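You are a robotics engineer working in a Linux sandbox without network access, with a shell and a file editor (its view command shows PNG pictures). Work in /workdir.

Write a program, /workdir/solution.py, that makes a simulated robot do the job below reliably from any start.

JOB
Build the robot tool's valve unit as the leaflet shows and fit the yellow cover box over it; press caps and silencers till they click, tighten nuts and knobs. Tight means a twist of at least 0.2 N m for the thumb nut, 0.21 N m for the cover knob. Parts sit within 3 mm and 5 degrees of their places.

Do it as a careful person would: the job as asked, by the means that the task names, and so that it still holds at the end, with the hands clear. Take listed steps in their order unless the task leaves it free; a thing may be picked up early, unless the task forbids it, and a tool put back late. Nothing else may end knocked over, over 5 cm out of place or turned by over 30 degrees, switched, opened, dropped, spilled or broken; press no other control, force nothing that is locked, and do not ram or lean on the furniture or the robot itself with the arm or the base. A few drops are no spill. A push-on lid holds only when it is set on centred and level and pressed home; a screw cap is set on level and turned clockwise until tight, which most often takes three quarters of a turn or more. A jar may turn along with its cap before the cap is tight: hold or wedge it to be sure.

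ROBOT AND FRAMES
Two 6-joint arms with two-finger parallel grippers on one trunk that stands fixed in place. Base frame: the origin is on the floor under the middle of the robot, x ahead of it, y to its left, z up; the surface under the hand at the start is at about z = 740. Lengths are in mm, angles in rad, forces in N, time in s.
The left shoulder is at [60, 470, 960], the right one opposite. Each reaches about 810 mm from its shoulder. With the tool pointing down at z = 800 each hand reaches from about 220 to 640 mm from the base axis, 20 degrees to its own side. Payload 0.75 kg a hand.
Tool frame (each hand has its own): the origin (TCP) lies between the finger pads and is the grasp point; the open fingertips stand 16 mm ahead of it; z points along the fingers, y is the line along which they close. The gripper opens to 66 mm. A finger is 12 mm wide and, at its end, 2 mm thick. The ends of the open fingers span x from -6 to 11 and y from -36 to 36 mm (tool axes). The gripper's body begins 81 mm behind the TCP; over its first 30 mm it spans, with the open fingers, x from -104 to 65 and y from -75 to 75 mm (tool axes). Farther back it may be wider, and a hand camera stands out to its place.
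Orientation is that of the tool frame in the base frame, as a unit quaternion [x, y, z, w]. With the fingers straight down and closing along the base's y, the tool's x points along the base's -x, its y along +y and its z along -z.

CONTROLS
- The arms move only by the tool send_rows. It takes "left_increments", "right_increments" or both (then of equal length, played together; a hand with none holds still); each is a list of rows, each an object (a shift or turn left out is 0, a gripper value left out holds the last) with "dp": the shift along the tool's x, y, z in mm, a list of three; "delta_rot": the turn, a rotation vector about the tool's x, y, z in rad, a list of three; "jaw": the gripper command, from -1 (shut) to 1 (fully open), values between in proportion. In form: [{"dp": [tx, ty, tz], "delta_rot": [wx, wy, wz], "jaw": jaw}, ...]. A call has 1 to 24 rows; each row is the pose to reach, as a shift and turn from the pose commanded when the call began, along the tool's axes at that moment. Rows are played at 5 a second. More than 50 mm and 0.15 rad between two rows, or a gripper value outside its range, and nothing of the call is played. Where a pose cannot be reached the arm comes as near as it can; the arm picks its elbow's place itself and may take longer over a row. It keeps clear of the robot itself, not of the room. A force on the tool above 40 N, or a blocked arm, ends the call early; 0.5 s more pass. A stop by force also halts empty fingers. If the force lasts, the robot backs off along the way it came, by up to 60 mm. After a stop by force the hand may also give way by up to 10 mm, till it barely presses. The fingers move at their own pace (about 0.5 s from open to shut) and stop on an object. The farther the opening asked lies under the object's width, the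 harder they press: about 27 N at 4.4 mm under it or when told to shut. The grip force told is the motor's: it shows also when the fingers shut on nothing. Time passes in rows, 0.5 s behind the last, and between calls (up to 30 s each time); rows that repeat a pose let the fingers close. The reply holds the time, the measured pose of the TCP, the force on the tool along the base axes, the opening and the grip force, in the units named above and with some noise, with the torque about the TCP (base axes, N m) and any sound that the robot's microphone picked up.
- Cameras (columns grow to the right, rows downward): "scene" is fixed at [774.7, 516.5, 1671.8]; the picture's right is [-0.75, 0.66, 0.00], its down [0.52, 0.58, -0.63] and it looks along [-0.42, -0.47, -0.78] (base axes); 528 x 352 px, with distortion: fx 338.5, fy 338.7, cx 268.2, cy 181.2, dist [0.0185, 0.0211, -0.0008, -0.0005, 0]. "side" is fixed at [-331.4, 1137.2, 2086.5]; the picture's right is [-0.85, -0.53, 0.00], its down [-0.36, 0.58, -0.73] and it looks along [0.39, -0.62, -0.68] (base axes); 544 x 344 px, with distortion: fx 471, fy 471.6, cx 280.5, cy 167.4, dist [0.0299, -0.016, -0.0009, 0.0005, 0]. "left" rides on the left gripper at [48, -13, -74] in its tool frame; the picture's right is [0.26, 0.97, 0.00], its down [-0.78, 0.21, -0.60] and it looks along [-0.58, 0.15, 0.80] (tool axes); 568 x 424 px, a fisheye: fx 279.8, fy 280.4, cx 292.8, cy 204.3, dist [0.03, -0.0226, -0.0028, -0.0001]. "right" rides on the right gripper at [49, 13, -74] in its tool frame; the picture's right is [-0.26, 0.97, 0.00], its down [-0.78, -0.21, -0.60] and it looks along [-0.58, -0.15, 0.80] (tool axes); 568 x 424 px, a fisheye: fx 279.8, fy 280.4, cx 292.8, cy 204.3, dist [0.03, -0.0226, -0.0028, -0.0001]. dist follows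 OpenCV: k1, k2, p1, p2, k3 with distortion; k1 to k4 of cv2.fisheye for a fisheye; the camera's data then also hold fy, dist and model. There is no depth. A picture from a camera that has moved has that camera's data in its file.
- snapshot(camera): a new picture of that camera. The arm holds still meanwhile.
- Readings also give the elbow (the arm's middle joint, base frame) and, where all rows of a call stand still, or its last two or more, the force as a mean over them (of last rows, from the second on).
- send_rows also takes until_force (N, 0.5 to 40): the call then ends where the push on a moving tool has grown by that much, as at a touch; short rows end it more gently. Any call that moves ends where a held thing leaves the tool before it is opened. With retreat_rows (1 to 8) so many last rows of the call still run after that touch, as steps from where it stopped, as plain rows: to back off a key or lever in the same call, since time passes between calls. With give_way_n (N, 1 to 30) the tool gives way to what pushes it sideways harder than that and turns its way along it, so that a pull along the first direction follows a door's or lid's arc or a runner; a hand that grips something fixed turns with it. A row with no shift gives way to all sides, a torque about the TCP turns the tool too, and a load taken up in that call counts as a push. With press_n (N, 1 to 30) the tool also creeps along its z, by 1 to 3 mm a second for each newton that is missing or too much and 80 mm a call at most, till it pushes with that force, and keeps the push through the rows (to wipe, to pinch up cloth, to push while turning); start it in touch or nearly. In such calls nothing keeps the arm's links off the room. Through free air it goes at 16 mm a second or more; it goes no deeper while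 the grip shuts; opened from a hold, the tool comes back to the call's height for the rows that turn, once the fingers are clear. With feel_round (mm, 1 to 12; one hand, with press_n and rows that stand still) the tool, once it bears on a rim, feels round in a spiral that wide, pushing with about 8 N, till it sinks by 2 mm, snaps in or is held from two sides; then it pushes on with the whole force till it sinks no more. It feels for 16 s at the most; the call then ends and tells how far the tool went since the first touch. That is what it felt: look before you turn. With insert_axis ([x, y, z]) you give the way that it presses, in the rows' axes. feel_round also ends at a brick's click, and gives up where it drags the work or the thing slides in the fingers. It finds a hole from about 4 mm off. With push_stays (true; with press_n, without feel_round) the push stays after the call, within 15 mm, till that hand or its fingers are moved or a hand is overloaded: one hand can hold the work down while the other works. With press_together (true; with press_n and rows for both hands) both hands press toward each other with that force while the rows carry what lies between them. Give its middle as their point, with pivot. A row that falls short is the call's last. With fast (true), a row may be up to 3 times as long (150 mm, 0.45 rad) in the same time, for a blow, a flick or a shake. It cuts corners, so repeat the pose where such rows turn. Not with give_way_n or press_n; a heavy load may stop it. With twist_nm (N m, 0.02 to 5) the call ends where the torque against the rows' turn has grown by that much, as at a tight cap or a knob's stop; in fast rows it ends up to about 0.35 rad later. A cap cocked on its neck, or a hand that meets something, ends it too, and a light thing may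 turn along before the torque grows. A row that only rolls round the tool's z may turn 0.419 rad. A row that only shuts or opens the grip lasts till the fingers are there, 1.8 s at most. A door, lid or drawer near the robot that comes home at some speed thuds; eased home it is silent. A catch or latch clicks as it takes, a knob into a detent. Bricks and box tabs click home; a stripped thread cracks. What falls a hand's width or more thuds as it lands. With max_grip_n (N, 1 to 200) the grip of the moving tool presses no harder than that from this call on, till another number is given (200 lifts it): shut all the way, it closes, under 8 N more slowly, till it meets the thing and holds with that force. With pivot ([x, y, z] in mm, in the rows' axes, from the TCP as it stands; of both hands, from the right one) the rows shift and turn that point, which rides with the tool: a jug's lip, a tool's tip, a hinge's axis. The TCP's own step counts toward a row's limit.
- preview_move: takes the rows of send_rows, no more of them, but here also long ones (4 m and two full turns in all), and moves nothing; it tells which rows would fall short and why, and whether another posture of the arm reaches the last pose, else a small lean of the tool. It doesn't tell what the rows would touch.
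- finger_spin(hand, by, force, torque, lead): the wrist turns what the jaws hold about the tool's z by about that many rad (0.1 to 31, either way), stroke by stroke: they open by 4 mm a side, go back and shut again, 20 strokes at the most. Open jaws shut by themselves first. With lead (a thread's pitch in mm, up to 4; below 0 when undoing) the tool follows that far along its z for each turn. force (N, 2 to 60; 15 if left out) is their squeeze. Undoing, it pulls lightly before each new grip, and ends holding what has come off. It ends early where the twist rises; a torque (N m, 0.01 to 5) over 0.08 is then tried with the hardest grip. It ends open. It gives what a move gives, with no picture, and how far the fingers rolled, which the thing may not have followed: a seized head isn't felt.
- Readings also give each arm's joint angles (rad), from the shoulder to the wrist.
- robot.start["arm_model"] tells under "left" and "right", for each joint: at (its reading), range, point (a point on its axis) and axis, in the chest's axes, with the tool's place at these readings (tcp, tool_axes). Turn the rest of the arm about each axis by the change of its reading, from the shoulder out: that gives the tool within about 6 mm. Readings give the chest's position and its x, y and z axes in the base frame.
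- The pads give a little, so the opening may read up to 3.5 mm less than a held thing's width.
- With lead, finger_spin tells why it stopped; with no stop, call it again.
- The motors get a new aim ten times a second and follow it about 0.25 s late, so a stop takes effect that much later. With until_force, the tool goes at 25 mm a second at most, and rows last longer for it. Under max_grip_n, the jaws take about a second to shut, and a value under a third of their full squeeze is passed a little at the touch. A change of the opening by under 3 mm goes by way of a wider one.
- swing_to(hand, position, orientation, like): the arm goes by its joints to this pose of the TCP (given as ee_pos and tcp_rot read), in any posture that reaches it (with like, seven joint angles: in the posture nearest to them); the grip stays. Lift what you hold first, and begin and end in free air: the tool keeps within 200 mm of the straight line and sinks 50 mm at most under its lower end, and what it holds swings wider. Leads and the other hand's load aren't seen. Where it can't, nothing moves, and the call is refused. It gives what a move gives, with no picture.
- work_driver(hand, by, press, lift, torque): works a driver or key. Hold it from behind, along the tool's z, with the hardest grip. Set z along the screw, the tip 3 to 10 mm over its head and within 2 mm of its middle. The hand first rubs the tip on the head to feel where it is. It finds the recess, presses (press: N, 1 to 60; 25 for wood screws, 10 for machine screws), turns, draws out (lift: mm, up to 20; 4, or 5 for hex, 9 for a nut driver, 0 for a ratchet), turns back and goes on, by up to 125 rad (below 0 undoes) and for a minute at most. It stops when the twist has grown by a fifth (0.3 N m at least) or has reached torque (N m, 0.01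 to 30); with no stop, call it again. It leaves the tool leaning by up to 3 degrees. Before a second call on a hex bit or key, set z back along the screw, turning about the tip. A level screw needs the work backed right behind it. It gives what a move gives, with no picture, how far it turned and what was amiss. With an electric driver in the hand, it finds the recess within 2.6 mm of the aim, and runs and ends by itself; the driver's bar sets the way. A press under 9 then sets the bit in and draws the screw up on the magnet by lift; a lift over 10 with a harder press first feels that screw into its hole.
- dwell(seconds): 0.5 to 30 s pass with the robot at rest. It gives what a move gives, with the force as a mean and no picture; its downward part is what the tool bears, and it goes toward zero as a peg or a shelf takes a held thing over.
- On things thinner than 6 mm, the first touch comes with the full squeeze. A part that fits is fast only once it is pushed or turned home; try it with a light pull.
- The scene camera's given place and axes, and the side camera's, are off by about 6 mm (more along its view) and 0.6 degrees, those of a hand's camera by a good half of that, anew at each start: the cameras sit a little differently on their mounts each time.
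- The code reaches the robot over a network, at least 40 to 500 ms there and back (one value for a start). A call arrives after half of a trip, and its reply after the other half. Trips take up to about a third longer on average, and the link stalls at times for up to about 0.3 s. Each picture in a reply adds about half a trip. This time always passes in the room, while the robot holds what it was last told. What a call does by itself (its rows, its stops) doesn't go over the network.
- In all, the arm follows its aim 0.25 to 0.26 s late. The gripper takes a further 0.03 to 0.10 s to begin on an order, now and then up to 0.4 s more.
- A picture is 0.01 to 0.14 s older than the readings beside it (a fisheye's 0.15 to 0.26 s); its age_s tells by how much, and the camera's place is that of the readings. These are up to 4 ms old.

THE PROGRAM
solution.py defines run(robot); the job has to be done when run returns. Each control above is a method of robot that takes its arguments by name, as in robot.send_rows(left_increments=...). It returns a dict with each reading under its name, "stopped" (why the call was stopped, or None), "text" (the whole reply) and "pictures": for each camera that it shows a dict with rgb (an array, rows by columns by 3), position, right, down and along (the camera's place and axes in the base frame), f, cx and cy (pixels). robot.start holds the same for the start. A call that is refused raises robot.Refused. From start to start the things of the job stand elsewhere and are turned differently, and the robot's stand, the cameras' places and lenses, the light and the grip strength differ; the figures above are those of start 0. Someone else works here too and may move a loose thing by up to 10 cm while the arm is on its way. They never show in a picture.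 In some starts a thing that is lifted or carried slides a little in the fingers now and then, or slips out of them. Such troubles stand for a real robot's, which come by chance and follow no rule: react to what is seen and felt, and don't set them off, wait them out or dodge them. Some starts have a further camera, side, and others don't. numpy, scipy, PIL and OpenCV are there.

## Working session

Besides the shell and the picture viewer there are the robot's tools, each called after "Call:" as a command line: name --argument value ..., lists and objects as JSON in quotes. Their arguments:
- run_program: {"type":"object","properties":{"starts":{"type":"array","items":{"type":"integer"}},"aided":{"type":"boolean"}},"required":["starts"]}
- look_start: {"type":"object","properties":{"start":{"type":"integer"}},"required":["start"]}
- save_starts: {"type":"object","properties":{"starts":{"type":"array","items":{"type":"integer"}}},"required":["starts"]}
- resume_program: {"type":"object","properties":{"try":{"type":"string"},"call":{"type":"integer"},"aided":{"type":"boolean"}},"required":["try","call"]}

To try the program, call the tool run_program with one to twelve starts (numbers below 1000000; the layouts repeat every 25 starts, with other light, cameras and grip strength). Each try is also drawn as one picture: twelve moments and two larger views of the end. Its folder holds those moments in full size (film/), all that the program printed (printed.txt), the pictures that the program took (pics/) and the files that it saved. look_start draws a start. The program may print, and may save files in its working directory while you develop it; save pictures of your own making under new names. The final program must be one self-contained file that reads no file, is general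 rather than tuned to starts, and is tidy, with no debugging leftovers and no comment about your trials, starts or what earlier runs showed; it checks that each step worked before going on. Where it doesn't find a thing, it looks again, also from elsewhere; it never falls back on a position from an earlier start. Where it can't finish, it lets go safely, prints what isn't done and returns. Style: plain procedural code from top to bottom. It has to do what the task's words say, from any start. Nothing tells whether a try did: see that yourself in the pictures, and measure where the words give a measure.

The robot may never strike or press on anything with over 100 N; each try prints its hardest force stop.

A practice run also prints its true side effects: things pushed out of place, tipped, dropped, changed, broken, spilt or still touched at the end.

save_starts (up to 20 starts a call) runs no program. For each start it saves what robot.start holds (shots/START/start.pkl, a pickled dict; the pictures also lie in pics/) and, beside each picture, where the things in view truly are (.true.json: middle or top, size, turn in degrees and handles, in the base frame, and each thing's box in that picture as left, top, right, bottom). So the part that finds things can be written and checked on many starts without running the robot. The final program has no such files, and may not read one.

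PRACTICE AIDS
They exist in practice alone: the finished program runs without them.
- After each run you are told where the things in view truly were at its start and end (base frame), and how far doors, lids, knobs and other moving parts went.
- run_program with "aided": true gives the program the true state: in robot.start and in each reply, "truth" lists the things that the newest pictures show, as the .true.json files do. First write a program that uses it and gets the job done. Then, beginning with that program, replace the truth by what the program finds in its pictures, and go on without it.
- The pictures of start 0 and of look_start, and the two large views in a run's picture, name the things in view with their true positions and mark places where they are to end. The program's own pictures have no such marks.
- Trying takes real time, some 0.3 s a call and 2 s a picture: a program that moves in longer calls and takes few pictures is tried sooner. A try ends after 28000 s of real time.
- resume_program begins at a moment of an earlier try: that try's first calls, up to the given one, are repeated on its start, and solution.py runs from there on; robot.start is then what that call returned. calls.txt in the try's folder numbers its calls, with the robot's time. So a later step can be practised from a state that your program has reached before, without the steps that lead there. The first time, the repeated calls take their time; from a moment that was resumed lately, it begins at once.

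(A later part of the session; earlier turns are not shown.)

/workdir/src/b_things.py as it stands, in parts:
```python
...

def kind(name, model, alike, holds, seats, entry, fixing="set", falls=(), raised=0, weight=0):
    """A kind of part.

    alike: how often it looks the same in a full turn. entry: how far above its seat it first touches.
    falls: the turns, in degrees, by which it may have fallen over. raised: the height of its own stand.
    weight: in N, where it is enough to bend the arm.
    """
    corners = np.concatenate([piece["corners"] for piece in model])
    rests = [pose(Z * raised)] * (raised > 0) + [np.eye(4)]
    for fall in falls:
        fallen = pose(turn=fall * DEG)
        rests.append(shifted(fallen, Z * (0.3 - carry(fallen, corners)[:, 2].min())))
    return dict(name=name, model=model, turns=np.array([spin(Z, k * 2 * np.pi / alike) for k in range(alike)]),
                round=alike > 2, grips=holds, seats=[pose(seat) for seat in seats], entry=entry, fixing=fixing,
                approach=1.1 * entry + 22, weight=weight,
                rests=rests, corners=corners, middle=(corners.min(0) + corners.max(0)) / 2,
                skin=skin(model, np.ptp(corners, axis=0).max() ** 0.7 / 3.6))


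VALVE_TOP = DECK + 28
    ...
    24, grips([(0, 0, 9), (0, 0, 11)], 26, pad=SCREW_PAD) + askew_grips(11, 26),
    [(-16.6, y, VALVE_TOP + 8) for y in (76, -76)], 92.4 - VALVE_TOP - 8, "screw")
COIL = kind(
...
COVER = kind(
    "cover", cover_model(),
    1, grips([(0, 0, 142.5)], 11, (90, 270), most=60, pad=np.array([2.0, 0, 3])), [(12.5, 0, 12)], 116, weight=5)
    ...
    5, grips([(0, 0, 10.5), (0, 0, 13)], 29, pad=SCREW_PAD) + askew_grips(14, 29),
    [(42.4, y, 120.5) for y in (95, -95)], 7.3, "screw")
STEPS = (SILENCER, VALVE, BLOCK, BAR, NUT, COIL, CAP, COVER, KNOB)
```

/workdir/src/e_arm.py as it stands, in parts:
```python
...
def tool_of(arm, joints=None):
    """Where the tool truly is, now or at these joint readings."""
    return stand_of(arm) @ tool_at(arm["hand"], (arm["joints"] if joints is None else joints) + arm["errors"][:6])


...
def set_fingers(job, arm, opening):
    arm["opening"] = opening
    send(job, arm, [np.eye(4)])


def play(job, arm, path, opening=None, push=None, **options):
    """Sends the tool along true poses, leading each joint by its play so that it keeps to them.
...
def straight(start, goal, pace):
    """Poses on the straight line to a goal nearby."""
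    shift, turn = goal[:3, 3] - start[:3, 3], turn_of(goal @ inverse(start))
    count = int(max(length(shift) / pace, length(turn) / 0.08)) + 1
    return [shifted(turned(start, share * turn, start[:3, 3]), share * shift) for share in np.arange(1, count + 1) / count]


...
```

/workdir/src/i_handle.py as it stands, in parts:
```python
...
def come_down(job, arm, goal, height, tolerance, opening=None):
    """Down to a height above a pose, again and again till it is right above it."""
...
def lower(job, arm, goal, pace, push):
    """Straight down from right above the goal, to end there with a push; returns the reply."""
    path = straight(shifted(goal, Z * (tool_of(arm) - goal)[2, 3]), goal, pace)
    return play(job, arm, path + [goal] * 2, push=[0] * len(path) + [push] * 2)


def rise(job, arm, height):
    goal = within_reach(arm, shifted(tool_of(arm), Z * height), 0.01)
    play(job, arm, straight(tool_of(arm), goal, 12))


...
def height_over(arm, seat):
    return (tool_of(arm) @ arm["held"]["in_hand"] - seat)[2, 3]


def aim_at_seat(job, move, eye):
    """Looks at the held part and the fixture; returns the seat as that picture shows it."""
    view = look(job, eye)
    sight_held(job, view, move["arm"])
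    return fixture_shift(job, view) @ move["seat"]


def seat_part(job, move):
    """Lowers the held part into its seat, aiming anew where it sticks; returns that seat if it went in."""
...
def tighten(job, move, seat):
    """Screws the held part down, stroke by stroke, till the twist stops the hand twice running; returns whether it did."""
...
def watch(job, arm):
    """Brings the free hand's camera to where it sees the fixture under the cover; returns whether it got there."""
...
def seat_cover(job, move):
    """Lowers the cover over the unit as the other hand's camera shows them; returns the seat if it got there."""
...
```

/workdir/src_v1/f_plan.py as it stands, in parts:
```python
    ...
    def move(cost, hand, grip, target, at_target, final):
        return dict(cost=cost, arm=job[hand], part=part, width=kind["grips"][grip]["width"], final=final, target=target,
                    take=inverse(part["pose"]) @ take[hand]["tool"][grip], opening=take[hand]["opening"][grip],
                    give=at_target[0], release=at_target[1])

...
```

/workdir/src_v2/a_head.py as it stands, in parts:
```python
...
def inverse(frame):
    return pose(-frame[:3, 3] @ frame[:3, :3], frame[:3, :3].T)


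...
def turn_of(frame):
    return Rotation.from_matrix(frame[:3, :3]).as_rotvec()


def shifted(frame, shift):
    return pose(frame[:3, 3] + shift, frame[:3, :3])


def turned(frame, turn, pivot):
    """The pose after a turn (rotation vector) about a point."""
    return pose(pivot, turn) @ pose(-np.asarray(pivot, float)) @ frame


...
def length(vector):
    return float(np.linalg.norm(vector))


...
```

```bash
cd /workdir && cat src/h_find.py src/j_run.py src/z_dev.py
```

```text
# ------------------------------------------------------------------ finding things by their colours

GRAIN, FLOOR_STEP = 3, 4.0


def expect(job, view, scene):
    """Notes in a view, at a coarse grain, the depth and paint of the robot and of the things already known."""
    arm, other = job[view["hand"]], job[other_hand(view["hand"])]
    pixels = np.moveaxis(np.mgrid[0:view["rgb"].shape[1]:GRAIN, 0:view["rgb"].shape[0]:GRAIN], 0, -1)
    view["ways"] = np.float32(rays(view, pixels))
    robot = [own_fingers(job, view)] + whole_arm(arm, view["joints"])[:2] + whole_arm(other, view["other_joints"])
    depth, paint, _ = trace(view, robot, view["ways"].reshape(-1, 3))
    hidden = np.isfinite(depth).reshape(pixels.shape[:2]) | ~in_picture(view, pixels)
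    view["depth"] = np.where(cv2.dilate(np.uint8(hidden), np.ones((3, 3), np.uint8)), np.float32(0), np.float32(np.inf))
    view["paint"] = np.uint8(paint).reshape(hidden.shape)
    expect_also(view, scene)


def in_front(view, model, frame):
    """The coarse pixels in which a thing would hide what is expected, with its depth and paint there."""
    corners = unit(carry(frame, np.concatenate([piece["corners"] for piece in model])) - view["pose"][:3, 3])
    middle = unit(corners.mean(0))
    near = np.nonzero(view["ways"] @ np.float32(middle) > (corners @ middle).min() - 0.001)
    depth, paint, _ = trace(view, [(model, frame)], view["ways"][near])
    nearer = depth < view["depth"][near]
    return (near[0][nearer], near[1][nearer]), depth[nearer], paint[nearer]


def expect_also(view, scene):
    for model, frame in scene:
        pixels, depth, paint = in_front(view, model, frame)
        view["depth"][pixels], view["paint"][pixels] = depth, OTHER if model is LEAFLET else paint


def support(views, model, frame):
    """How much the pictures speak for a thing at a pose, and how many pixels of it they show."""
    total = area = 0.0
    for view in views:
        pixels, _, paint = in_front(view, model, frame)
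        cells = view["cell"][GRAIN * pixels[1], GRAIN * pixels[0]]
        total += GRAIN ** 2 * (ODDS[cells, paint] - ODDS[cells, view["paint"][pixels]]).sum()
        area += GRAIN ** 2 * len(paint)
    return dict(total=total, area=area)


def sample(view, points):
    """For points in the room: their colour cells, the odds of what was expected there, and how many pixels a square mm takes."""
    pixels, out = project(view, points), points - view["pose"][:3, 3]
    coarse = tuple(np.clip(pixels[..., k] / GRAIN + 0.5, 0, view["depth"].shape[k] - 1).astype(int) for k in (0, 1))
    square, cells = np.einsum("...i,...i", out, out), cells_at(view, pixels)
    return cells, ODDS[cells, view["paint"][coarse]], (square < (view["depth"][coarse] + 3) ** 2) * view["focal"][0] ** 2 / square


def evidence(views, surface, frames):
    """A quick estimate of the support for each of several poses that lie close together."""
    normals = surface["normals"] @ frames[0, :3, :3].T
    paints = np.where((surface["paints"] == METAL) & (normals[:, 2] < 0.6), MIRROR, surface["paints"])
    total = np.zeros(len(frames))
    for view in views:
        facing = (normals * unit(view["pose"][:3, 3] - carry(frames[0], surface["points"]))).sum(1)
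        front = facing > 0.05
        cells, expected, scale = sample(view, surface["points"][front] @ frames[:, :3, :3].transpose(0, 2, 1) + frames[:, None, :3, 3])
        total += (scale * (ODDS[cells, paints[front]] - expected)) @ (surface["areas"] * facing)[front]
    return total


def climb(views, surface, frame, steps, turning=True):
    """Shifts and turns a pose on the table, by ever finer steps, to where the evidence is best."""
    reach = np.linalg.norm(surface["points"] - surface["points"].mean(0), axis=1).max()
    moves = np.array([move for move in itertools.product((0, -1, 1), (0, -1, 1), (0, -1, 1)[:3 if turning else 1])
                      if not move[2] or not any(move[:2])])
    for step in steps:
        for _ in range(16):
            middle = carry(frame, surface["points"].mean(0))
            frames = np.array([shifted(turned(frame, Z * turn / reach, middle), (x, y, 0)) for x, y, turn in moves * step])
            best = np.argmax(evidence(views, surface, frames))
            frame = frames[best]
            if best == 0:
                break
    return frame


def likely_poses(views, kind, rest, count):
    """The poses on the table at which all pictures show a kind's paints instead of what was expected."""
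    low, high = views[0]["span"]
    grid = np.moveaxis(np.mgrid[low[0]:high[0]:FLOOR_STEP, low[1]:high[1]:FLOOR_STEP], 0, -1)
    shown = kind["skin"]["areas"] * np.maximum(kind["skin"]["normals"] @ rest[2, :3] + 0.15, 0)
    middle = np.average(carry(rest, kind["skin"]["points"]), 0, shown)
    points = np.concatenate([grid, np.full(grid.shape[:2] + (1,), TABLE_Z + middle[2])], -1)
    odds = ODDS[:, np.bincount(kind["skin"]["paints"], shown, OTHER + 1) > 0.25 * shown.sum()].max(1)
    total, area = np.zeros((2,) + grid.shape[:2], np.float32)
    for view in views:
        near = np.linalg.norm(grid - view["pose"][:2, 3], axis=-1) < 420
        cells, expected, scale = sample(view, points[near])
        total[near] += scale * (odds[cells] - expected)
        area[near] += scale
    half = np.sqrt(3 * np.average((carry(rest, kind["skin"]["points"]) - middle) ** 2, 0, shown))[:2]
    steps = 1 if kind["round"] and rest[2, 2] > 0.9 else int(max(12, 2.5 * half.max() / half.min()))
    reach = int(length(half) / FLOOR_STEP) + 1
    around = np.moveaxis(np.mgrid[-reach:reach + 1, -reach:reach + 1], 0, -1) * FLOOR_STEP
    prints = [np.clip((half - abs(around @ turn[:2, :2])) / FLOOR_STEP + 0.5, 0, 1).prod(-1)
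              for turn in about(2, np.arange(steps) * np.pi / steps)]
    merits = np.array([cv2.filter2D(total / (area + 0.3), -1, each / each.sum(), borderType=cv2.BORDER_CONSTANT) for each in prints])
    merit, frames = merits.max(0), []
    while len(frames) < count and merit.max() > 0.25:
        cell = np.unravel_index(np.argmax(merit), merit.shape)
        yaw = np.argmax(merits[:, cell[0], cell[1]]) * np.pi / steps
        frames.append(pose(points[cell], Z * yaw) @ pose(-middle) @ rest)
        merit[(abs((grid - grid[cell]) @ about(2, yaw)[:2, :2]) < half + 10).all(-1)] = 0
    return frames


def showing(views, kind, frame):
    """The few views that show most of a part."""
    areas = np.array([sample(view, carry(frame, kind["skin"]["points"][::5]))[2].mean() for view in views])
    return [views[k] for k in np.argsort(-areas)[:6] if areas[k] > 0.15 * areas.max()]


def upward(surface, frame):
    return {key: values[surface["normals"] @ frame[2, :3] > 0.4] for key, values in surface.items()}


def settled(views, kind, frame):
    """The best pose near a likely one, tried at all turns and both ways round."""
    views, turning = showing(views, kind, frame), len(kind["turns"]) < 24 or frame[2, 2] < 0.9
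    if frame[2, 2] < 0.9:
        top = upward(kind["skin"], frame)
        middle = carry(frame, top["points"].mean(0))
        frames = np.array([shifted(turned(frame, Z * yaw * DEG, middle), (x, y, 0))
                           for yaw in range(0, 360, 15) for x in (0, -6, 6) for y in (0, -6, 6)])
        frame = frames[np.argmax(evidence(views, top, frames))]
    tries = [climb(views, kind["skin"], frame, (3, 1.5, 0.7), turning)]
    if len(kind["turns"]) == 1 and frame[2, 2] > 0.9:
        flipped = turned(tries[0], Z * np.pi, carry(tries[0], kind["middle"]))
        tries += [flipped, climb(views, kind["skin"], flipped, (3, 1.5, 0.7))]
        tries.append(turned(tries[2], Z * np.pi, carry(tries[2], kind["middle"])))
    tries = [dict(support(views, kind["model"], frame), pose=frame) for frame in tries]
    return dict(max(tries, key=lambda each: each["total"]), kind=kind, views=views,
                tries=tries,  # DEV
                )


def standing_leeway(kind, frame, shift, rise, turn):
    return leeway(pose(carry(frame, kind["middle"])), (shift, shift, rise), (0.4 * DEG, 0.4 * DEG, turn))


def polished(job, views, kind, frame):
    """A pose made finer by the edges that several views show."""
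    prior = standing_leeway(kind, frame, 5, 0.1, 8 * DEG if len(kind["turns"]) < 24 or frame[2, 2] < 0.9 else 0.001)
    weights, pull = np.diag(prior["spread"] ** -2.0), np.zeros(6)
    for view in views:
        found = fit(view, kind["model"], frame, [own_fingers(job, view)] + scene_of(job), prior, (5, 3, 2))
        if found["share"] > 0.55:
            weight = np.linalg.inv(found["doubt"] + np.diag([0.7] * 3 + [0.3 * DEG] * 3) ** 2)
            weights, pull = weights + weight, pull + weight @ gaps(inverse(prior["frame"]) @ found["pose"] @ inverse(frame) @ prior["frame"])
    change = np.linalg.solve(weights, pull)
    return shifted(turned(frame, Z * change[5], prior["frame"][:3, 3]), change[:3] * (1, 1, 0))


def find_parts(job, views, kinds):
    """Adds the missing parts of these kinds to the job, the best seen first; each explains away its own pixels."""
    def missing(kind):
        return len(kind["seats"]) - sum(part["kind"] is kind for part in job["parts"])

    finds = [settled(views, kind, frame) for kind in kinds if missing(kind) for rest in kind["rests"]
             for frame in likely_poses(views, kind, rest, sum(map(missing, kinds)) + 2)]
    while True:
        finds = [find for find in finds if missing(find["kind"]) and find["total"] > 0.5 * find["area"] + 30]
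        if not finds:
            break
        best = max(finds, key=lambda each: each["total"])
        job["parts"].append(dict(kind=best["kind"], pose=polished(job, best["views"][:4], best["kind"], best["pose"]), placed=False))
        job["parts"][-1].update(total=best["total"], area=best["area"], tries=best["tries"], rivals=[(f["kind"]["name"], round(f["total"])) for f in finds if f is not best and length(f["pose"][:3, 3] - best["pose"][:3, 3]) < 20])  # DEV
        found = [(best["kind"]["model"], job["parts"][-1]["pose"])]
        if best["kind"] is BAR and not any(model is BAR_REST for model, _ in job["others"]):
            job["others"].append((BAR_REST, found[0][1]))
            found.append(job["others"][-1])
        for view in views:
            expect_also(view, found)
        finds = [find for find in finds if length(carry(find["pose"], find["kind"]["middle"])
                                                  - carry(best["pose"], best["kind"]["middle"])) > 16]
        for find in finds:
            if length(find["pose"][:3, 3] - best["pose"][:3, 3]) < 250:
                find.update(support(find["views"], find["kind"]["model"], find["pose"]))


def find_fittings(job, views):
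    """Finds the edge of the robot's own base, the white rack beside the fixture and the leaflet behind it."""
    fits = [fit(view, ROBOT_BASE[:1], np.eye(4), [own_fingers(job, view)], leeway(np.eye(4), (8, 0.01, 0.01), 1e-4), (14, 7, 3, 2))
            for view in views if view["pose"][0, 3] < 290]
    job["others"] = [(ROBOT_BASE, pose(X * np.median([each["pose"][0, 3] for each in fits if each["share"] > 0.6 and each["count"] > 30] or [0])))]
    say("base", job["others"][0][1][0, 3])  # DEV
    for view in views:
        expect(job, view, scene_of(job))
    for model, offset, spacing in ((RACK, (93.5, 300, 0), 7), (LEAFLET, (265, -20, 0), 16)):
        found = climb(views, upward(skin(model, spacing), np.eye(4)), job["fixture"] @ pose(offset), (24, 12, 6, 3, 1.5))
        say("fitting", gaps(inverse(job["fixture"]) @ found)[[0, 1, 5]] / [1, 1, DEG])  # DEV
        job["others"].append((model, found))
        for view in views:
            expect_also(view, job["others"][-1:])


FAMILIES = ((COVER,), (BAR,), (BLOCK, VALVE), (NUT, SILENCER, CAP), (COIL, KNOB))

# ------------------------------------------------------------------ the job

def explore(robot):
    """Calibrates the arms and finds everything on the table."""
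    job = dict(robot=robot, parts=[], **{hand: new_arm(robot.start, hand) for hand in HANDS})
    job["fixture_guess"] = guess_fixture(robot.start["pictures"]["scene"])
    job["fixture"] = pose((*job["fixture_guess"][:2], TABLE_Z))
    job["others"] = [(ROBOT_BASE, np.eye(4)), (UNEXPLORED, job["fixture"])]
    views = []
    for hand in HANDS:
        views += calibration_tour(job, job[hand]) + survey_tour(job, job[hand])
    find_fittings(job, placed_anew(job, views))
    for kinds in FAMILIES:
        find_parts(job, views, kinds)
    trace_parts(job)  # DEV
    return job


def assemble(job):
    for kind in STEPS:
        if kind is COVER:
            for move, seat in knob_moves(job):
                if np.isfinite(move["cost"]):
                    make_move(job, move, seat)
        for seat in kind["seats"][sum(part["kind"] is kind and part["placed"] for part in job["parts"]):]:
            checkpoint(job)  # DEV
            if not install(job, kind, seat):
                print("Not done: the", kind["name"], "and all that follows it.")
                return


def run(robot):
    job = explore(robot)
    assemble(job)
    for hand in HANDS:
        travel(job, job[hand], PARKED[hand], OPEN)
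import os,pickle,time,sys
_log=None; UNITS=np.array([1,1,1,DEG,DEG,DEG]); _t0=time.time()
def say(*a):
    global _log
    if _log is None: _log=open('trace.txt','w'); np.set_printoptions(precision=2,suppress=True,linewidth=200)
    print(*a,file=_log,flush=True)
def extra(r):
    keys=('time_s','left_','right_','chest','left joints','right joints','stops so far')
    return ' | '.join(l for l in r['text'].split('\n') if l.strip() and not l.startswith(keys) and l!=r['stopped'])
def trace_call(job,arm,reply,options,rows):
    job['calls']=job.get('calls',0)+1; h=arm['hand']; T=tool_of(arm); goal=arm.get('goal',T)
    names=[sys._getframe(k).f_code.co_name for k in (4,3,2)]
    say('  #%d t=%.0f %s'%(job['calls'],reply['time_s'],h[0]),'%2d'%rows,'/'.join(n for n in names if n not in('play','go'))[-24:],T[:3,3].round(1),'off',(T[:3,3]-goal[:3,3]).round(1),'%.1f deg'%(length(turn_of(inverse(goal)@T))/DEG),'F',np.round(reply[h+'_contact_force']),'Tz',reply[h+'_wrist_torque'][2],'w',reply[h+'_width'],'g',reply[h+'_finger_force'],options or '',reply['stopped'] or '',extra(reply))
    job.setdefault('log',[]).append((job['calls'],h,arm['joints'],arm['command'],joints_for(arm,goal),0,reply[h+'_contact_force'],reply[h+'_wrist_torque']))
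def trace_picture(job,arm,picture,view):
    job['calls']=job.get('calls',0)+1; n=job['npic']=job.get('npic',-1)+1; view['n']=n
    os.makedirs('v',exist_ok=True)
    pickle.dump(dict(picture=picture,joints=view['joints'],hand=arm['hand'],width=arm['width'],pose=view['pose'],job=strip(job,('sights','log'))),open('v/%03d.pkl'%n,'wb'))
    say('  #%d picture %d %s'%(job['calls'],n,arm['hand']))
MODELS=dict(ROBOT_BASE=ROBOT_BASE,RACK=RACK,LEAFLET=LEAFLET,BAR_REST=BAR_REST,UNEXPLORED=UNEXPLORED)
def strip(x,drop=()):
    if isinstance(x,dict): return {k:(v['name'] if k=='kind' else [([n for n in MODELS if MODELS[n] is m][0],f) for m,f in v] if k=='others' else strip(v,drop)) for k,v in x.items() if k not in('robot','model','edges','view','views','tries')+drop}
    if isinstance(x,list): return [strip(v,drop) for v in x]
    return x
def unstrip(j,robot=None):
    j['robot']=robot; j['others']=[(MODELS[n],f) for n,f in j['others']]
    for p in j['parts']: p['kind']=[k for k in STEPS if k['name']==p['kind']][0]
    for h in HANDS:
        if j[h]['held']: j[h]['held']=[p for p in j['parts'] if np.allclose(p['pose'],j[h]['held']['pose'])][0]
    return j
def checkpoint(job):
    os.makedirs('c',exist_ok=True); pickle.dump(strip(job),open('c/%d.pkl'%job['calls'],'wb'))
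    say('CHECKPOINT',job['calls'],'cpu %.0f real %.0f'%(time.process_time(),time.time()-_t0))
def trace_move(m):
    p=m['part']; g=m['grip']
    say('== plan',p['kind']['name'],m['arm']['hand'],'cost %.1f'%m['cost'],'final' if m['final'] else 'REGRIP','w',m['width'],'tilt %.0f>%.0f'%tuple(angle_between((F@g)[:3,2],-Z)/DEG for F in(p['pose'],m['seat'])),p['pose'][:3,3].round(),m['seat'][:3,3].round(),m['opening'],m['release'],'stroke %.0f'%(m['stroke']/DEG))
def trace_parts(job):
    say('fixture',job['fixture'][:2,3],turn_of(job['fixture'])[2]/DEG)
    U=np.r_[[DEG]*6,1,1,1,[DEG]*3,1,1,1,DEG,DEG]
    for h in HANDS: say(h,job[h]['errors']/U)
    for p in job['parts']: say('part %-15s'%p['kind']['name'],carry(p['pose'],p['kind']['middle']).round(1),'yaw %.0f'%(np.arctan2(p['pose'][1,0],p['pose'][0,0])/DEG),'LYING' if p['pose'][2,2]<.9 else '','mean %.2f area %.0f'%(p['total']/p['area'],p['area']),p['rivals'])
    say('parts',len(job['parts']))
def trace_fit(view,model,frame,around):
    if 'n' not in view: return
    if 'im' not in view: view['im']=view['rgb'].copy()
    e=outline(view,model,frame,around,3.0)
    for u in np.round(project(view,carry(frame,e['points']))).astype(int): view['im'][u[1],u[0]]=(255,0,255)
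    cv2.imwrite('v/%03d.png'%view['n'],view['im'][:,:,::-1])
NAMES={'air valve':VALVE,'exhaust silencer':SILENCER,'blanking block':BLOCK,'clamp bar':BAR,'thumb nut':NUT,'solenoid coil':COIL,'coil cap':CAP,'yellow cover':COVER,'cover knob':KNOB}
def truth_parts(th):
    out=[]
    for t in th:
        k=NAMES[t['name']]; F=pose((*t['centre'][:2],740),Z*(t['yaw']+90)*DEG)
        out.append(dict(kind=k,pose=F@(k['rests'][0] if t['tilt']<30 else k['rests'][-1]),placed=False,truth=t))
    return out
def resume(robot,run,call):
    job=unstrip(pickle.load(open('/workdir/runs/%s/c/%d.pkl'%(run,call),'rb')),robot); job['log']=[]
    for h in HANDS:
        if 'sag' in job[h]: job[h]['command']=job[h]['command']-job[h].pop('sag')
    return job
```

```bash
cd /workdir && cat src/i_handle.py
```

```text
# ------------------------------------------------------------------ seeing from close by

def fit_part(job, view, part, prior, reach, frame):
    around = [own_fingers(job, view)] + scene_of(job, part)
    found = fit_roughly(view, part["kind"]["model"], frame, around, part["kind"]["middle"], prior, reach)
    say("   fit", part["kind"]["name"], "%.2f" % found["share"], found["count"], gaps(inverse(prior["frame"]) @ found["pose"] @ inverse(frame) @ prior["frame"]) / UNITS, np.sqrt(np.diag(found["doubt"])) / UNITS)  # DEV
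    trace_fit(view, part["kind"]["model"], found["pose"], around)  # DEV
    return found


def sight_part(job, view, part):
    """Measures a loose part anew; returns whether it is there."""
    kind = part["kind"]
    turning = len(kind["turns"]) < 24 or part["pose"][2, 2] < 0.9
    found = fit_part(job, view, part, standing_leeway(kind, part["pose"], 6, 1.2, 6 * DEG if turning else 0.001), 24, part["pose"])
    expect(job, view, scene_of(job, part))
    backing = support([view], kind["model"], found["pose"])
    say("   support %.2f" % (backing["total"] / (backing["area"] + 1)), backing["area"])  # DEV
    if found["share"] < 0.35 or backing["total"] < 0.3 * backing["area"]:
        return False
    part["pose"] = found["pose"]
    return True


def sight_held(job, view, arm):
    """Measures how a part sits in the hand, in a picture of either hand's camera."""
    part, own = arm["held"], view["hand"] == arm["hand"]
    tool = own_fingers(job, view)[1] if own else tool_of(arm)
    prior = leeway(tool @ pose(PAD), (1.0, 0.7, 1.2) if own else 3, np.array([1.2, 3, 1.2]) * DEG)
    found = fit_part(job, view, part, prior, 12, tool @ part["as_taken"])
    if found["share"] < 0.6 or found["strayed"] > 4:
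        prior = leeway(tool @ pose(PAD), (5, 1.0, 5) if own else 6, np.array([2, 12, 2]) * DEG)
        slid = fit_part(job, view, part, prior, 36, tool @ part["as_taken"])
        if slid["share"] > found["share"] + 0.05:
            found, part["as_taken"] = slid, inverse(tool) @ slid["pose"]
    if found["share"] > 0.4:
        part["in_hand"] = inverse(tool) @ found["pose"]
    part["pose"] = tool @ part["in_hand"]


def fixture_shift(job, view):
    """By what this very picture shows the fixture to be off."""
    around = [own_fingers(job, view)] + scene_of(job)[1:]
    prior = leeway(pose(view["pose"][:3, 3]), 2.5, 0.3 * DEG)
    found = fit_roughly(view, FIXTURE, job["fixture"], around, (0, 0, DECK), prior, 12)
    say("   fixture", "%.2f" % found["share"], found["count"], gaps(inverse(prior["frame"]) @ found["pose"] @ inverse(job["fixture"]) @ prior["frame"]) / UNITS, np.sqrt(np.diag(found["doubt"])) / UNITS)  # DEV
    trace_fit(view, FIXTURE, found["pose"], around)  # DEV
    return found["pose"] @ inverse(job["fixture"]) if found["share"] > 0.45 and found["count"] > 60 else np.eye(4)


def sits_right(job, view, part):
    """Whether a part that was let go is in its place; where it is not, notes its pose."""
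    shift = fixture_shift(job, view)
    seat = shift @ part["pose"]
    prior = leeway(pose(carry(seat, part["kind"]["middle"])), 4, 5 * DEG)
    found = fit_part(job, view, part, prior, 24, seat)
    off = gaps(inverse(prior["frame"]) @ found["pose"] @ inverse(seat) @ prior["frame"])
    sure = np.maximum(abs(off) - np.sqrt(np.diag(found["doubt"])), 0)
    if found["share"] > 0.45 and length(sure[:3]) < 2.5 and length(sure[3:5] if part["kind"]["round"] else sure[3:]) < 4 * DEG:
        return True
    part["pose"] = inverse(shift) @ found["pose"]
    return False


def search(job, arm, part):
    say("   LOST", part["kind"]["name"])  # DEV
    job["parts"] = [each for each in job["parts"] if each is not part]
    views = []
    for yaw in (0, -0.6, 0.6):
        goal = aimed_at(arm, part["pose"][:3, 3], 330, bearing(arm, part["pose"][:3, 3]) + yaw, 0)
        if travel(job, arm, within_reach(arm, goal), OPEN):
            views.append(look(job, arm))
    for view in views:
        expect(job, view, scene_of(job))
    find_parts(job, views, (part["kind"],))


# ------------------------------------------------------------------ taking a part

def come_down(job, arm, goal, height, tolerance, opening=None):
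    """Down to a height above a pose, again and again till it is right above it."""
    end = shifted(goal, Z * height)
    for _ in range(5):
        top = shifted(end, Z * max((tool_of(arm) - end)[2, 3], 4))
        play(job, arm, straight(tool_of(arm), top, 10) + [top] * 2 + straight(top, end, 10), opening)
        if length((tool_of(arm) - end)[:2, 3]) < tolerance and abs((tool_of(arm) - end)[2, 3]) < 2:
            break


def lower(job, arm, goal, pace, push):
    """Straight down from right above the goal, to end there with a push; returns the reply."""
    path = straight(shifted(goal, Z * (tool_of(arm) - goal)[2, 3]), goal, pace)
    return play(job, arm, path + [goal] * 2, push=[0] * len(path) + [push] * 2)


def rise(job, arm, height):
    goal = within_reach(arm, shifted(tool_of(arm), Z * height), 0.01)
    play(job, arm, straight(tool_of(arm), goal, 12))


def let_go(job, arm, opening, height):
    """Stops pushing, opens the fingers and draws them up."""
    arm["held"] = None
    play(job, arm, [tool_of(arm)], push=0)
    set_fingers(job, arm, opening)
    rise(job, arm, height)


def viewpoint(arm, kind, frame, tool):
    """The pose above a grip from which the camera sees the whole part."""
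    behind = carry(inverse(tool) @ frame, kind["corners"])[:, 0].max()
    hover = shifted(tool, Z * rise_for(kind, frame, tool))
    return within_reach(arm, shifted(hover, (unit(tool[:3, 0] * (1, 1, 0)) + Z) * max(behind - 45, 0)), 0.02)


def pick(job, move):
    """Takes a part; returns whether the hand holds it."""
    arm, part = move["arm"], move["part"]
    kind, planned = part["kind"], part["pose"]
    if not travel(job, arm, viewpoint(arm, kind, planned, planned @ move["grip"]), OPEN):
        return False
    if not sight_part(job, look(job, arm), part):
        search(job, arm, part)
        return False
    change = gaps(inverse(planned) @ part["pose"])
    if length(change[:3]) > 9 or length(change[3:]) > 12 * DEG:
        return False
    tool = part["pose"] @ move["grip"]
    come_down(job, arm, tool, rise_for(kind, part["pose"], tool) - 14, 1.6, move["opening"])
    play(job, arm, straight(shifted(tool, Z * (tool_of(arm) - tool)[2, 3]), tool, 7))
    if length((tool_of(arm) - tool)[:3, 3]) > 1.8:
        play(job, arm, [tool], push=0)
    off = gaps(pose(-PAD) @ inverse(tool_of(arm)) @ tool @ pose(PAD))
    set_fingers(job, arm, 0)
    if not -4.5 < arm["width"] - move["width"] < 3:
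        let_go(job, arm, move["opening"], 45)
        return False
    in_hand = pose(PAD + off[:3] * (1, 0, 1), Y * off[4]) @ pose(-PAD) @ inverse(move["grip"])
    arm["held"] = part
    part.update(in_hand=in_hand, as_taken=in_hand, width=arm["width"])
    rise(job, arm, 30)
    return True


# ------------------------------------------------------------------ fitting a part

PROBES = ((0, 0), (0, 0), (1.5, 0), (-1.5, 0), (0, 1.5), (0, -1.5))


def height_over(arm, seat):
    return (tool_of(arm) @ arm["held"]["in_hand"] - seat)[2, 3]


def aim_at_seat(job, move, eye):
    """Looks at the held part and the fixture; returns the seat as that picture shows it."""
    view = look(job, eye)
    sight_held(job, view, move["arm"])
    return fixture_shift(job, view) @ move["seat"]


def seat_part(job, move):
    """Lowers the held part into its seat, aiming anew where it sticks; returns that seat if it went in."""
    arm, part = move["arm"], move["part"]
    kind = part["kind"]
    for probe in PROBES:
        above = shifted(move["seat"] @ inverse(part["in_hand"]), Z * (kind["entry"] + 11))
        play(job, arm, straight(tool_of(arm), above, 8))
        seat = aim_at_seat(job, move, arm)
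        goal = shifted(seat @ inverse(part["in_hand"]), (*probe, 0))
        come_down(job, arm, goal, kind["entry"] + 2.5, 0.6)
        stage = max(kind["entry"] - 6, 0) * (kind["entry"] > 12 or kind["fixing"] == "screw")
        heard = lower(job, arm, shifted(goal, Z * stage), 3, 4)["text"]
        say("   left", (tool_of(arm) - goal)[:3, 3])  # DEV
        if kind["fixing"] == "screw":
            if height_over(arm, seat) < kind["entry"] - 1:
                return seat
            continue
        if stage and height_over(arm, seat) < kind["entry"] - 3:
            heard += lower(job, arm, goal, 5, 4)["text"]
            say("   left", (tool_of(arm) - goal)[:3, 3])  # DEV
        for force in (12, 22):
            if kind["fixing"] == "click" and "snap" not in heard and height_over(arm, seat) < kind["entry"] - 2.5:
                heard += play(job, arm, [goal] * 3, push=force)["text"]
                say("   left", (tool_of(arm) - goal)[:3, 3])  # DEV
        if "snap" in heard if kind["fixing"] == "click" else height_over(arm, seat) < 3:
            return seat
    return None


def tighten(job, move, seat):
    """Screws the held part down, stroke by stroke, till the twist stops the hand twice running; returns whether it did."""
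    arm, part = move["arm"], move["part"]
    height, total, stops = height_over(arm, seat), 0.0, 0
    start, arm["held"] = shifted(seat @ inverse(part["in_hand"]), Z * height), None
    while total < 80:
        angles = np.linspace(0, move["stroke"], int(move["stroke"] / 0.12) + 2)
        path = [turned(start, -Z * angle, seat[:3, 3]) for angle in angles]
        reply = play(job, arm, path[1:], push=3, twist_nm=0.3)
        done = int(np.argmin([length(turn_of(inverse(step) @ tool_of(arm))) for step in path]))
        total += angles[done]
        say("   stroke", done + 1, len(path), "total %.1f" % total, "height %.1f" % (tool_of(arm) - seat @ move["grip"])[2, 3])  # DEV
        stops = stops + 1 if reply["stopped"] and arm["width"] > move["width"] - 4.5 else 0
        if stops == 2:
            return True
        start = shifted(seat @ move["grip"], Z * max(height - 1.1 * total / (2 * np.pi), 0))
        set_fingers(job, arm, move["release"])
        play(job, arm, [shifted(turned(start, -Z * angle, seat[:3, 3]), Z * 4) for angle in np.linspace(angles[done], 0, done // 3 + 2)], fast=True)
        come_down(job, arm, start, 0, 1.5)
        set_fingers(job, arm, 0)
        if arm["width"] < move["width"] - 4.5:
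            break
    return False


def watch(job, arm):
    """Brings the free hand's camera to where it sees the fixture under the cover; returns whether it got there."""
    eye, middle = job[other_hand(arm["hand"])], carry(job["fixture"], (12, 0, 70))
    goals = np.array([aimed_at(eye, middle, distance, bearing(eye, middle) + yaw * DEG, tilt * DEG, 0.35)
                      for yaw in (0, 15, -15, 30, -30, 50, -50) for tilt in (45, 35, 55) for distance in (340, 380, 300, 430)])
    goals = goals[slack(eye, goals) > 0.08]
    goals = goals[hand_room(eye, heights_for(job, eye), goals, OPEN) == MARGINS[-1]]
    return any(travel(job, eye, goal, OPEN) for goal in goals[:4])


def seat_cover(job, move):
    """Lowers the cover over the unit as the other hand's camera shows them; returns the seat if it got there."""
    arm, part = move["arm"], move["part"]
    sight_held(job, look(job, arm), arm)
    eye = job[other_hand(arm["hand"])] if watch(job, arm) else arm
    for probe in PROBES:
        for _ in range(5):
            seat = aim_at_seat(job, move, eye)
            miss = (carry(part["pose"], COVER["corners"]) - carry(seat, COVER["corners"]))[:, :2]
            say("   miss %.1f" % abs(miss).max(), "height %.1f" % height_over(arm, seat))  # DEV
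            goal = shifted(seat @ inverse(part["in_hand"]), (*probe, 0))
            settled = height_over(arm, seat) < 30 and abs(miss).max() < 2.5
            come_down(job, arm, goal, 21, 0.7)
            if settled:
                break
        lower(job, arm, goal, 3, 5)
        seat = aim_at_seat(job, move, eye)
        say("   height %.1f" % height_over(arm, seat))  # DEV
        if height_over(arm, seat) < 3:
            return seat
        rise(job, arm, 26 - height_over(arm, seat))
    return None


def put(job, move):
    """Sets the held part down where the move ends; returns whether the hand is rid of it."""
    arm, part = move["arm"], move["part"]
    kind, goal = part["kind"], move["seat"] @ inverse(part["in_hand"])
    if not travel(job, arm, shifted(goal, Z * (kind["approach"] if move["final"] else 26))):
        return False
    eye = arm
    if move["final"]:
        seat = seat_cover(job, move) if kind is COVER else seat_part(job, move)
        if seat is None:
            rise(job, arm, kind["approach"] - height_over(arm, move["seat"]))
            return False
        part["placed"] = kind["fixing"] != "screw" or tighten(job, move, seat)
    else:
        sight_held(job, look(job, arm), arm)
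        goal = move["seat"] @ inverse(part["in_hand"])
        come_down(job, arm, goal, 5, 3)
        lower(job, arm, goal, 3, 4)
    part["pose"] = move["seat"]
    let_go(job, arm, move["release"], rise_for(kind, part["pose"], goal))
    if move["final"] and kind["fixing"] == "set":
        eye = job[other_hand(arm["hand"])]
        part["placed"] = sits_right(job, look(job, arm if eye["parked"] else eye), part)
    return True


def make_move(job, move, seat):
    """Takes a part and sets it down; where it does not go in, it is set aside, and where it slips, it is looked for."""
    arm, part = move["arm"], move["part"]
    trace_move(move)  # DEV
    try:
        if pick(job, move) and not put(job, move):
            aside = plan_move(job, part, seat, aside=True)
            trace_move(aside)  # DEV
            if not (np.isfinite(aside["cost"]) and put(job, aside)):
                put(job, dict(move, seat=move["origin"], final=False))
    except Slipped:
        say("   SLIPPED")  # DEV
        part["pose"], arm["held"] = tool_of(arm) @ part["in_hand"], None
        part["pose"][2, 3] = TABLE_Z
        search(job, arm, part)


def install(job, kind, seat):
    """Brings a part of a kind to a seat, by way of the table where it needs a new grip; returns whether it is fitted."""
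    for _ in range(8):
        move = best_move(job, kind, seat)
        if move is None:
            return False
        make_move(job, move, seat)
        if move["part"]["placed"]:
            return True
    return False
```

```bash
cd /workdir && python - <<'EOF'
import re
p='src/i_handle.py'; s=open(p).read()
a=s.index('def seat_part('); b=s.index('def watch(')
new='''def seat_part(job, move):
    """Lowers the held part into its seat and makes it fast, aiming anew where it sticks; returns whether it went in."""
    arm, part = move["arm"], move["part"]
    kind = part["kind"]
    for probe in PROBES:
        above = shifted(move["seat"] @ inverse(part["in_hand"]), Z * (kind["entry"] + 11))
        play(job, arm, straight(tool_of(arm), above, 8))
        seat = aim_at_seat(job, move, arm)
        goal = shifted(seat @ inverse(part["in_hand"]), (*probe, 0))
        come_down(job, arm, goal, kind["entry"] + 2.5, 0.6)
        stage = kind["entry"] - 3 if kind["fixing"] == "screw" else (kind["entry"] - 6) * (kind["entry"] > 12)
        heard = lower(job, arm, shifted(goal, Z * stage), 3, 4)["text"]
        say("   left", (tool_of(arm) - goal)[:3, 3])  # DEV
        if kind["fixing"] == "screw":
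            if screw_down(job, move, seat):
                return True
            continue
        if stage and height_over(arm, seat) < kind["entry"] - 3:
            heard += lower(job, arm, goal, 5, 4)["text"]
            say("   left", (tool_of(arm) - goal)[:3, 3])  # DEV
        for force in (12, 22):
            if kind["fixing"] == "click" and "snap" not in heard and height_over(arm, seat) < kind["entry"] - 2.5:
                heard += play(job, arm, [goal] * 3, push=force)["text"]
                say("   left", (tool_of(arm) - goal)[:3, 3])  # DEV
        if "snap" in heard if kind["fixing"] == "click" else height_over(arm, seat) < 3:
            return True
    return False


def is_fast(job, arm):
    """Whether what the fingers hold withstands a light pull."""
    start = tool_of(arm)
    play(job, arm, [shifted(start, Z * 3)] * 3, push=-7)
    say("   pulled up by %.1f" % (tool_of(arm) - start)[2, 3])  # DEV
    return (tool_of(arm) - start)[2, 3] < 3


def stroke(job, move, start, axis):
    """Turns the hand clockwise about a screw's axis; returns the angle and whether the twist stopped it."""
    arm, angles = move["arm"], np.linspace(0, move["stroke"], int(move["stroke"] / 0.12) + 2)
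    path = [turned(start, -Z * angle, axis) for angle in angles]
    stopped = play(job, arm, path[1:], push=3, twist_nm=TWIST)["stopped"]
    return angles[np.argmin([length(turn_of(inverse(step) @ tool_of(arm))) for step in path])], bool(stopped)


def turn_back(job, arm, start, axis, angle):
    angles = np.linspace(angle, 0, int(angle / 0.36) + 2)
    play(job, arm, [shifted(turned(start, -Z * each, axis), Z * 4) for each in angles], fast=True)


def screw_down(job, move, seat):
    """Screws the held part down till the twist stops the hand twice running; returns whether it took the thread."""
    arm, part, axis = move["arm"], move["part"], seat[:3, 3]
    height, (depth, pitch) = height_over(arm, seat), part["kind"]["thread"]
    start = shifted(seat @ inverse(part["in_hand"]), Z * height)
    angle, _ = stroke(job, move, start, axis)
    if not is_fast(job, arm):
        turn_back(job, arm, shifted(start, Z * 4), axis, angle)
        return False
    arm["held"], sunk, stops = None, pitch * angle / (2 * np.pi), 0
    play(job, arm, [tool_of(arm)], push=0)
    while stops < 2 and sunk < 1.6 * depth:
        start = shifted(seat @ move["grip"], Z * (height - min(sunk, depth)))
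        set_fingers(job, arm, move["release"])
        turn_back(job, arm, start, axis, angle)
        come_down(job, arm, start, 0, 1.5)
        set_fingers(job, arm, 0)
        if arm["width"] < move["width"] - 4.5:
            raise Slipped
        angle, stopped = stroke(job, move, start, axis)
        sunk += pitch * angle / (2 * np.pi)
        stops = stops + 1 if stopped and (stops == 0 or angle < 0.5) else int(stopped)
        say("   stroke %.2f" % angle, stopped, "sunk %.1f" % sunk, "height %.1f" % (tool_of(arm) - seat @ move["grip"])[2, 3])  # DEV
    if stops < 2 or sunk < 0.6 * depth:
        print("Not sure: the", part["kind"]["name"], "may not be tight.")
    return True


'''
s=s[:a]+new+s[b:]
s=s.replace('''returns the seat if it got there."""
    arm, part = move["arm"], move["part"]
    sight_held''','''returns whether it got there."""
    arm, part = move["arm"], move["part"]
    sight_held''')
s=s.replace('''            return seat
        rise(job, arm, 26 - height_over(arm, seat))
    return None''','''            return True
        rise(job, arm, 26 - height_over(arm, seat))
    return False''')
s=s.replace('''    eye = arm
    if move["final"]:
        seat = seat_cover(job, move) if kind is COVER else seat_part(job, move)
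        if seat is None:
            rise(job, arm, kind["approach"] - height_over(arm, move["seat"]))
            return False
        part["placed"] = kind["fixing"] != "screw" or tighten(job, move, seat)
''','''    if move["final"]:
        part["placed"] = seat_cover(job, move) if kind is COVER else seat_part(job, move)
        if not part["placed"]:
            rise(job, arm, kind["approach"] - height_over(arm, move["seat"]))
            return False
''')
s=s.replace('''PROBES = (''','''TWIST = 0.32  # N m
PROBES = (''')
open(p,'w').write(s)
p='src/b_things.py'; s=open(p).read()
s=s.replace('falls=(), raised=0, weight=0):','falls=(), raised=0, weight=0, thread=None):')
s=s.replace('''    weight: in N, where it is enough to bend the arm.
''','''    weight: in N, where it is enough to bend the arm. thread: how deep it screws down, and its pitch.
''')
s=s.replace('weight=weight,','weight=weight, thread=thread,')
s=s.replace('92.4 - VALVE_TOP - 8, "screw")','92.4 - VALVE_TOP - 8, "screw", thread=(5.5, 1.0))')
s=s.replace('7.3, "screw")','7.3, "screw", thread=(7.5, 1.25))')
open(p,'w').write(s)
EOF
echo "exec(open('/workdir/dev/vis_head.py').read())" > solution.py; python -c "exec(open('solution.py').read()); print('ok')"; free -m; ls tmp | head -50; cat dev/t53.py
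```

```text
ok
               total        used        free      shared  buff/cache   available
Mem:            3987         380        3533          13         293        3606
Swap:              0           0           0
a.png
b.png
ba.pkl
c.png
cal_008_start0.pkl
cal_008_start10.pkl
cal_008_start12.pkl
cal_008_start15.pkl
cal_008_start18.pkl
cal_008_start23.pkl
cal_008_start4.pkl
cal_008_start9.pkl
cal_009_start0.pkl
cal_009_start20.pkl
cal_009_start5.pkl
close.png
colours.pkl
d.png
fix.pkl
found_0.pkl
found_1.pkl
found_10.pkl
found_11.pkl
found_12.pkl
found_13.pkl
found_14.pkl
found_15.pkl
found_18.pkl
found_2.pkl
found_23.pkl
found_3.pkl
found_4.pkl
found_6.pkl
found_7.pkl
found_8.pkl
found_9.pkl
job0.pkl
job10.pkl
job12.pkl
job15.pkl
job18.pkl
job23.pkl
job4.pkl
job9.pkl
layouts.pkl
mosaic.png
o1
o1.txt
o2
obs.pkl
exec(open('/workdir/dev/vis_head.py').read())
ONLY=os.environ.get('ONLY')
for s in map(int,sys.argv[1:]):
    job=unstrip(pickle.load(open(f'tmp/found_{s}.pkl','rb')))
    [job[h].setdefault('parked',False) for h in HANDS]; print('layout',s,job['fixture'][:2,3].round()); out=[]; t0=time.time()
    for k in STEPS:
        if k is COVER and (not ONLY or 'knob' in ONLY):
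            for m,_ in knob_moves(job): out.append('ASIDE %s>%s(%.1f)'%(m['part']['pose'][:2,3].round(),m['seat'][:2,3].round(),m['cost'])); m['part']['pose']=m['seat']
        for seat in k['seats']:
            c=[p for p in job['parts'] if p['kind'] is k and not p['placed']]
            if not c: out.append('MISSING'); continue
            txt=''; p=c[0]
            for n in range(4):
                if ONLY and not any(o in k['name'] for o in ONLY.split(',')): break
                m=best_move(job,k,seat)
                if m is None:
                    m=plan_move(job,p,seat,False); txt+=' NONE %s %s %s take %s give %s'%(k['name'],carry(p['pose'],k['middle']).round(),p['pose'][:3,2].round(1),m['least'][0].round(1),m['least'][1].round(1)); break
                p=m['part']; g=m['grip']
                if not txt: txt=k['name'][-4:]+('L' if p['pose'][2,2]<.9 else '')+':'
                txt+=' %s%.0f>%.0f%s(%.1f)'%(m['arm']['hand'][0],angle_between((p['pose']@g)[:3,2],-Z)/DEG,angle_between((m['seat']@g)[:3,2],-Z)/DEG,('s%.0f'%(m['stroke']/DEG) if m['stroke'] else '') if m['final'] else '@%d,%d'%tuple(m['seat'][:2,3]),m['cost'])
                p['pose']=m['seat']
                if m['final']: break
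            p.update(pose=job['fixture']@seat,placed=True)
            if txt and (m['cost']>4.5 or n or k['fixing']=='screw' or k is COVER): out.append(txt)
    print('  ',' | '.join(out),'%.0fs'%(time.time()-t0),flush=True)
```

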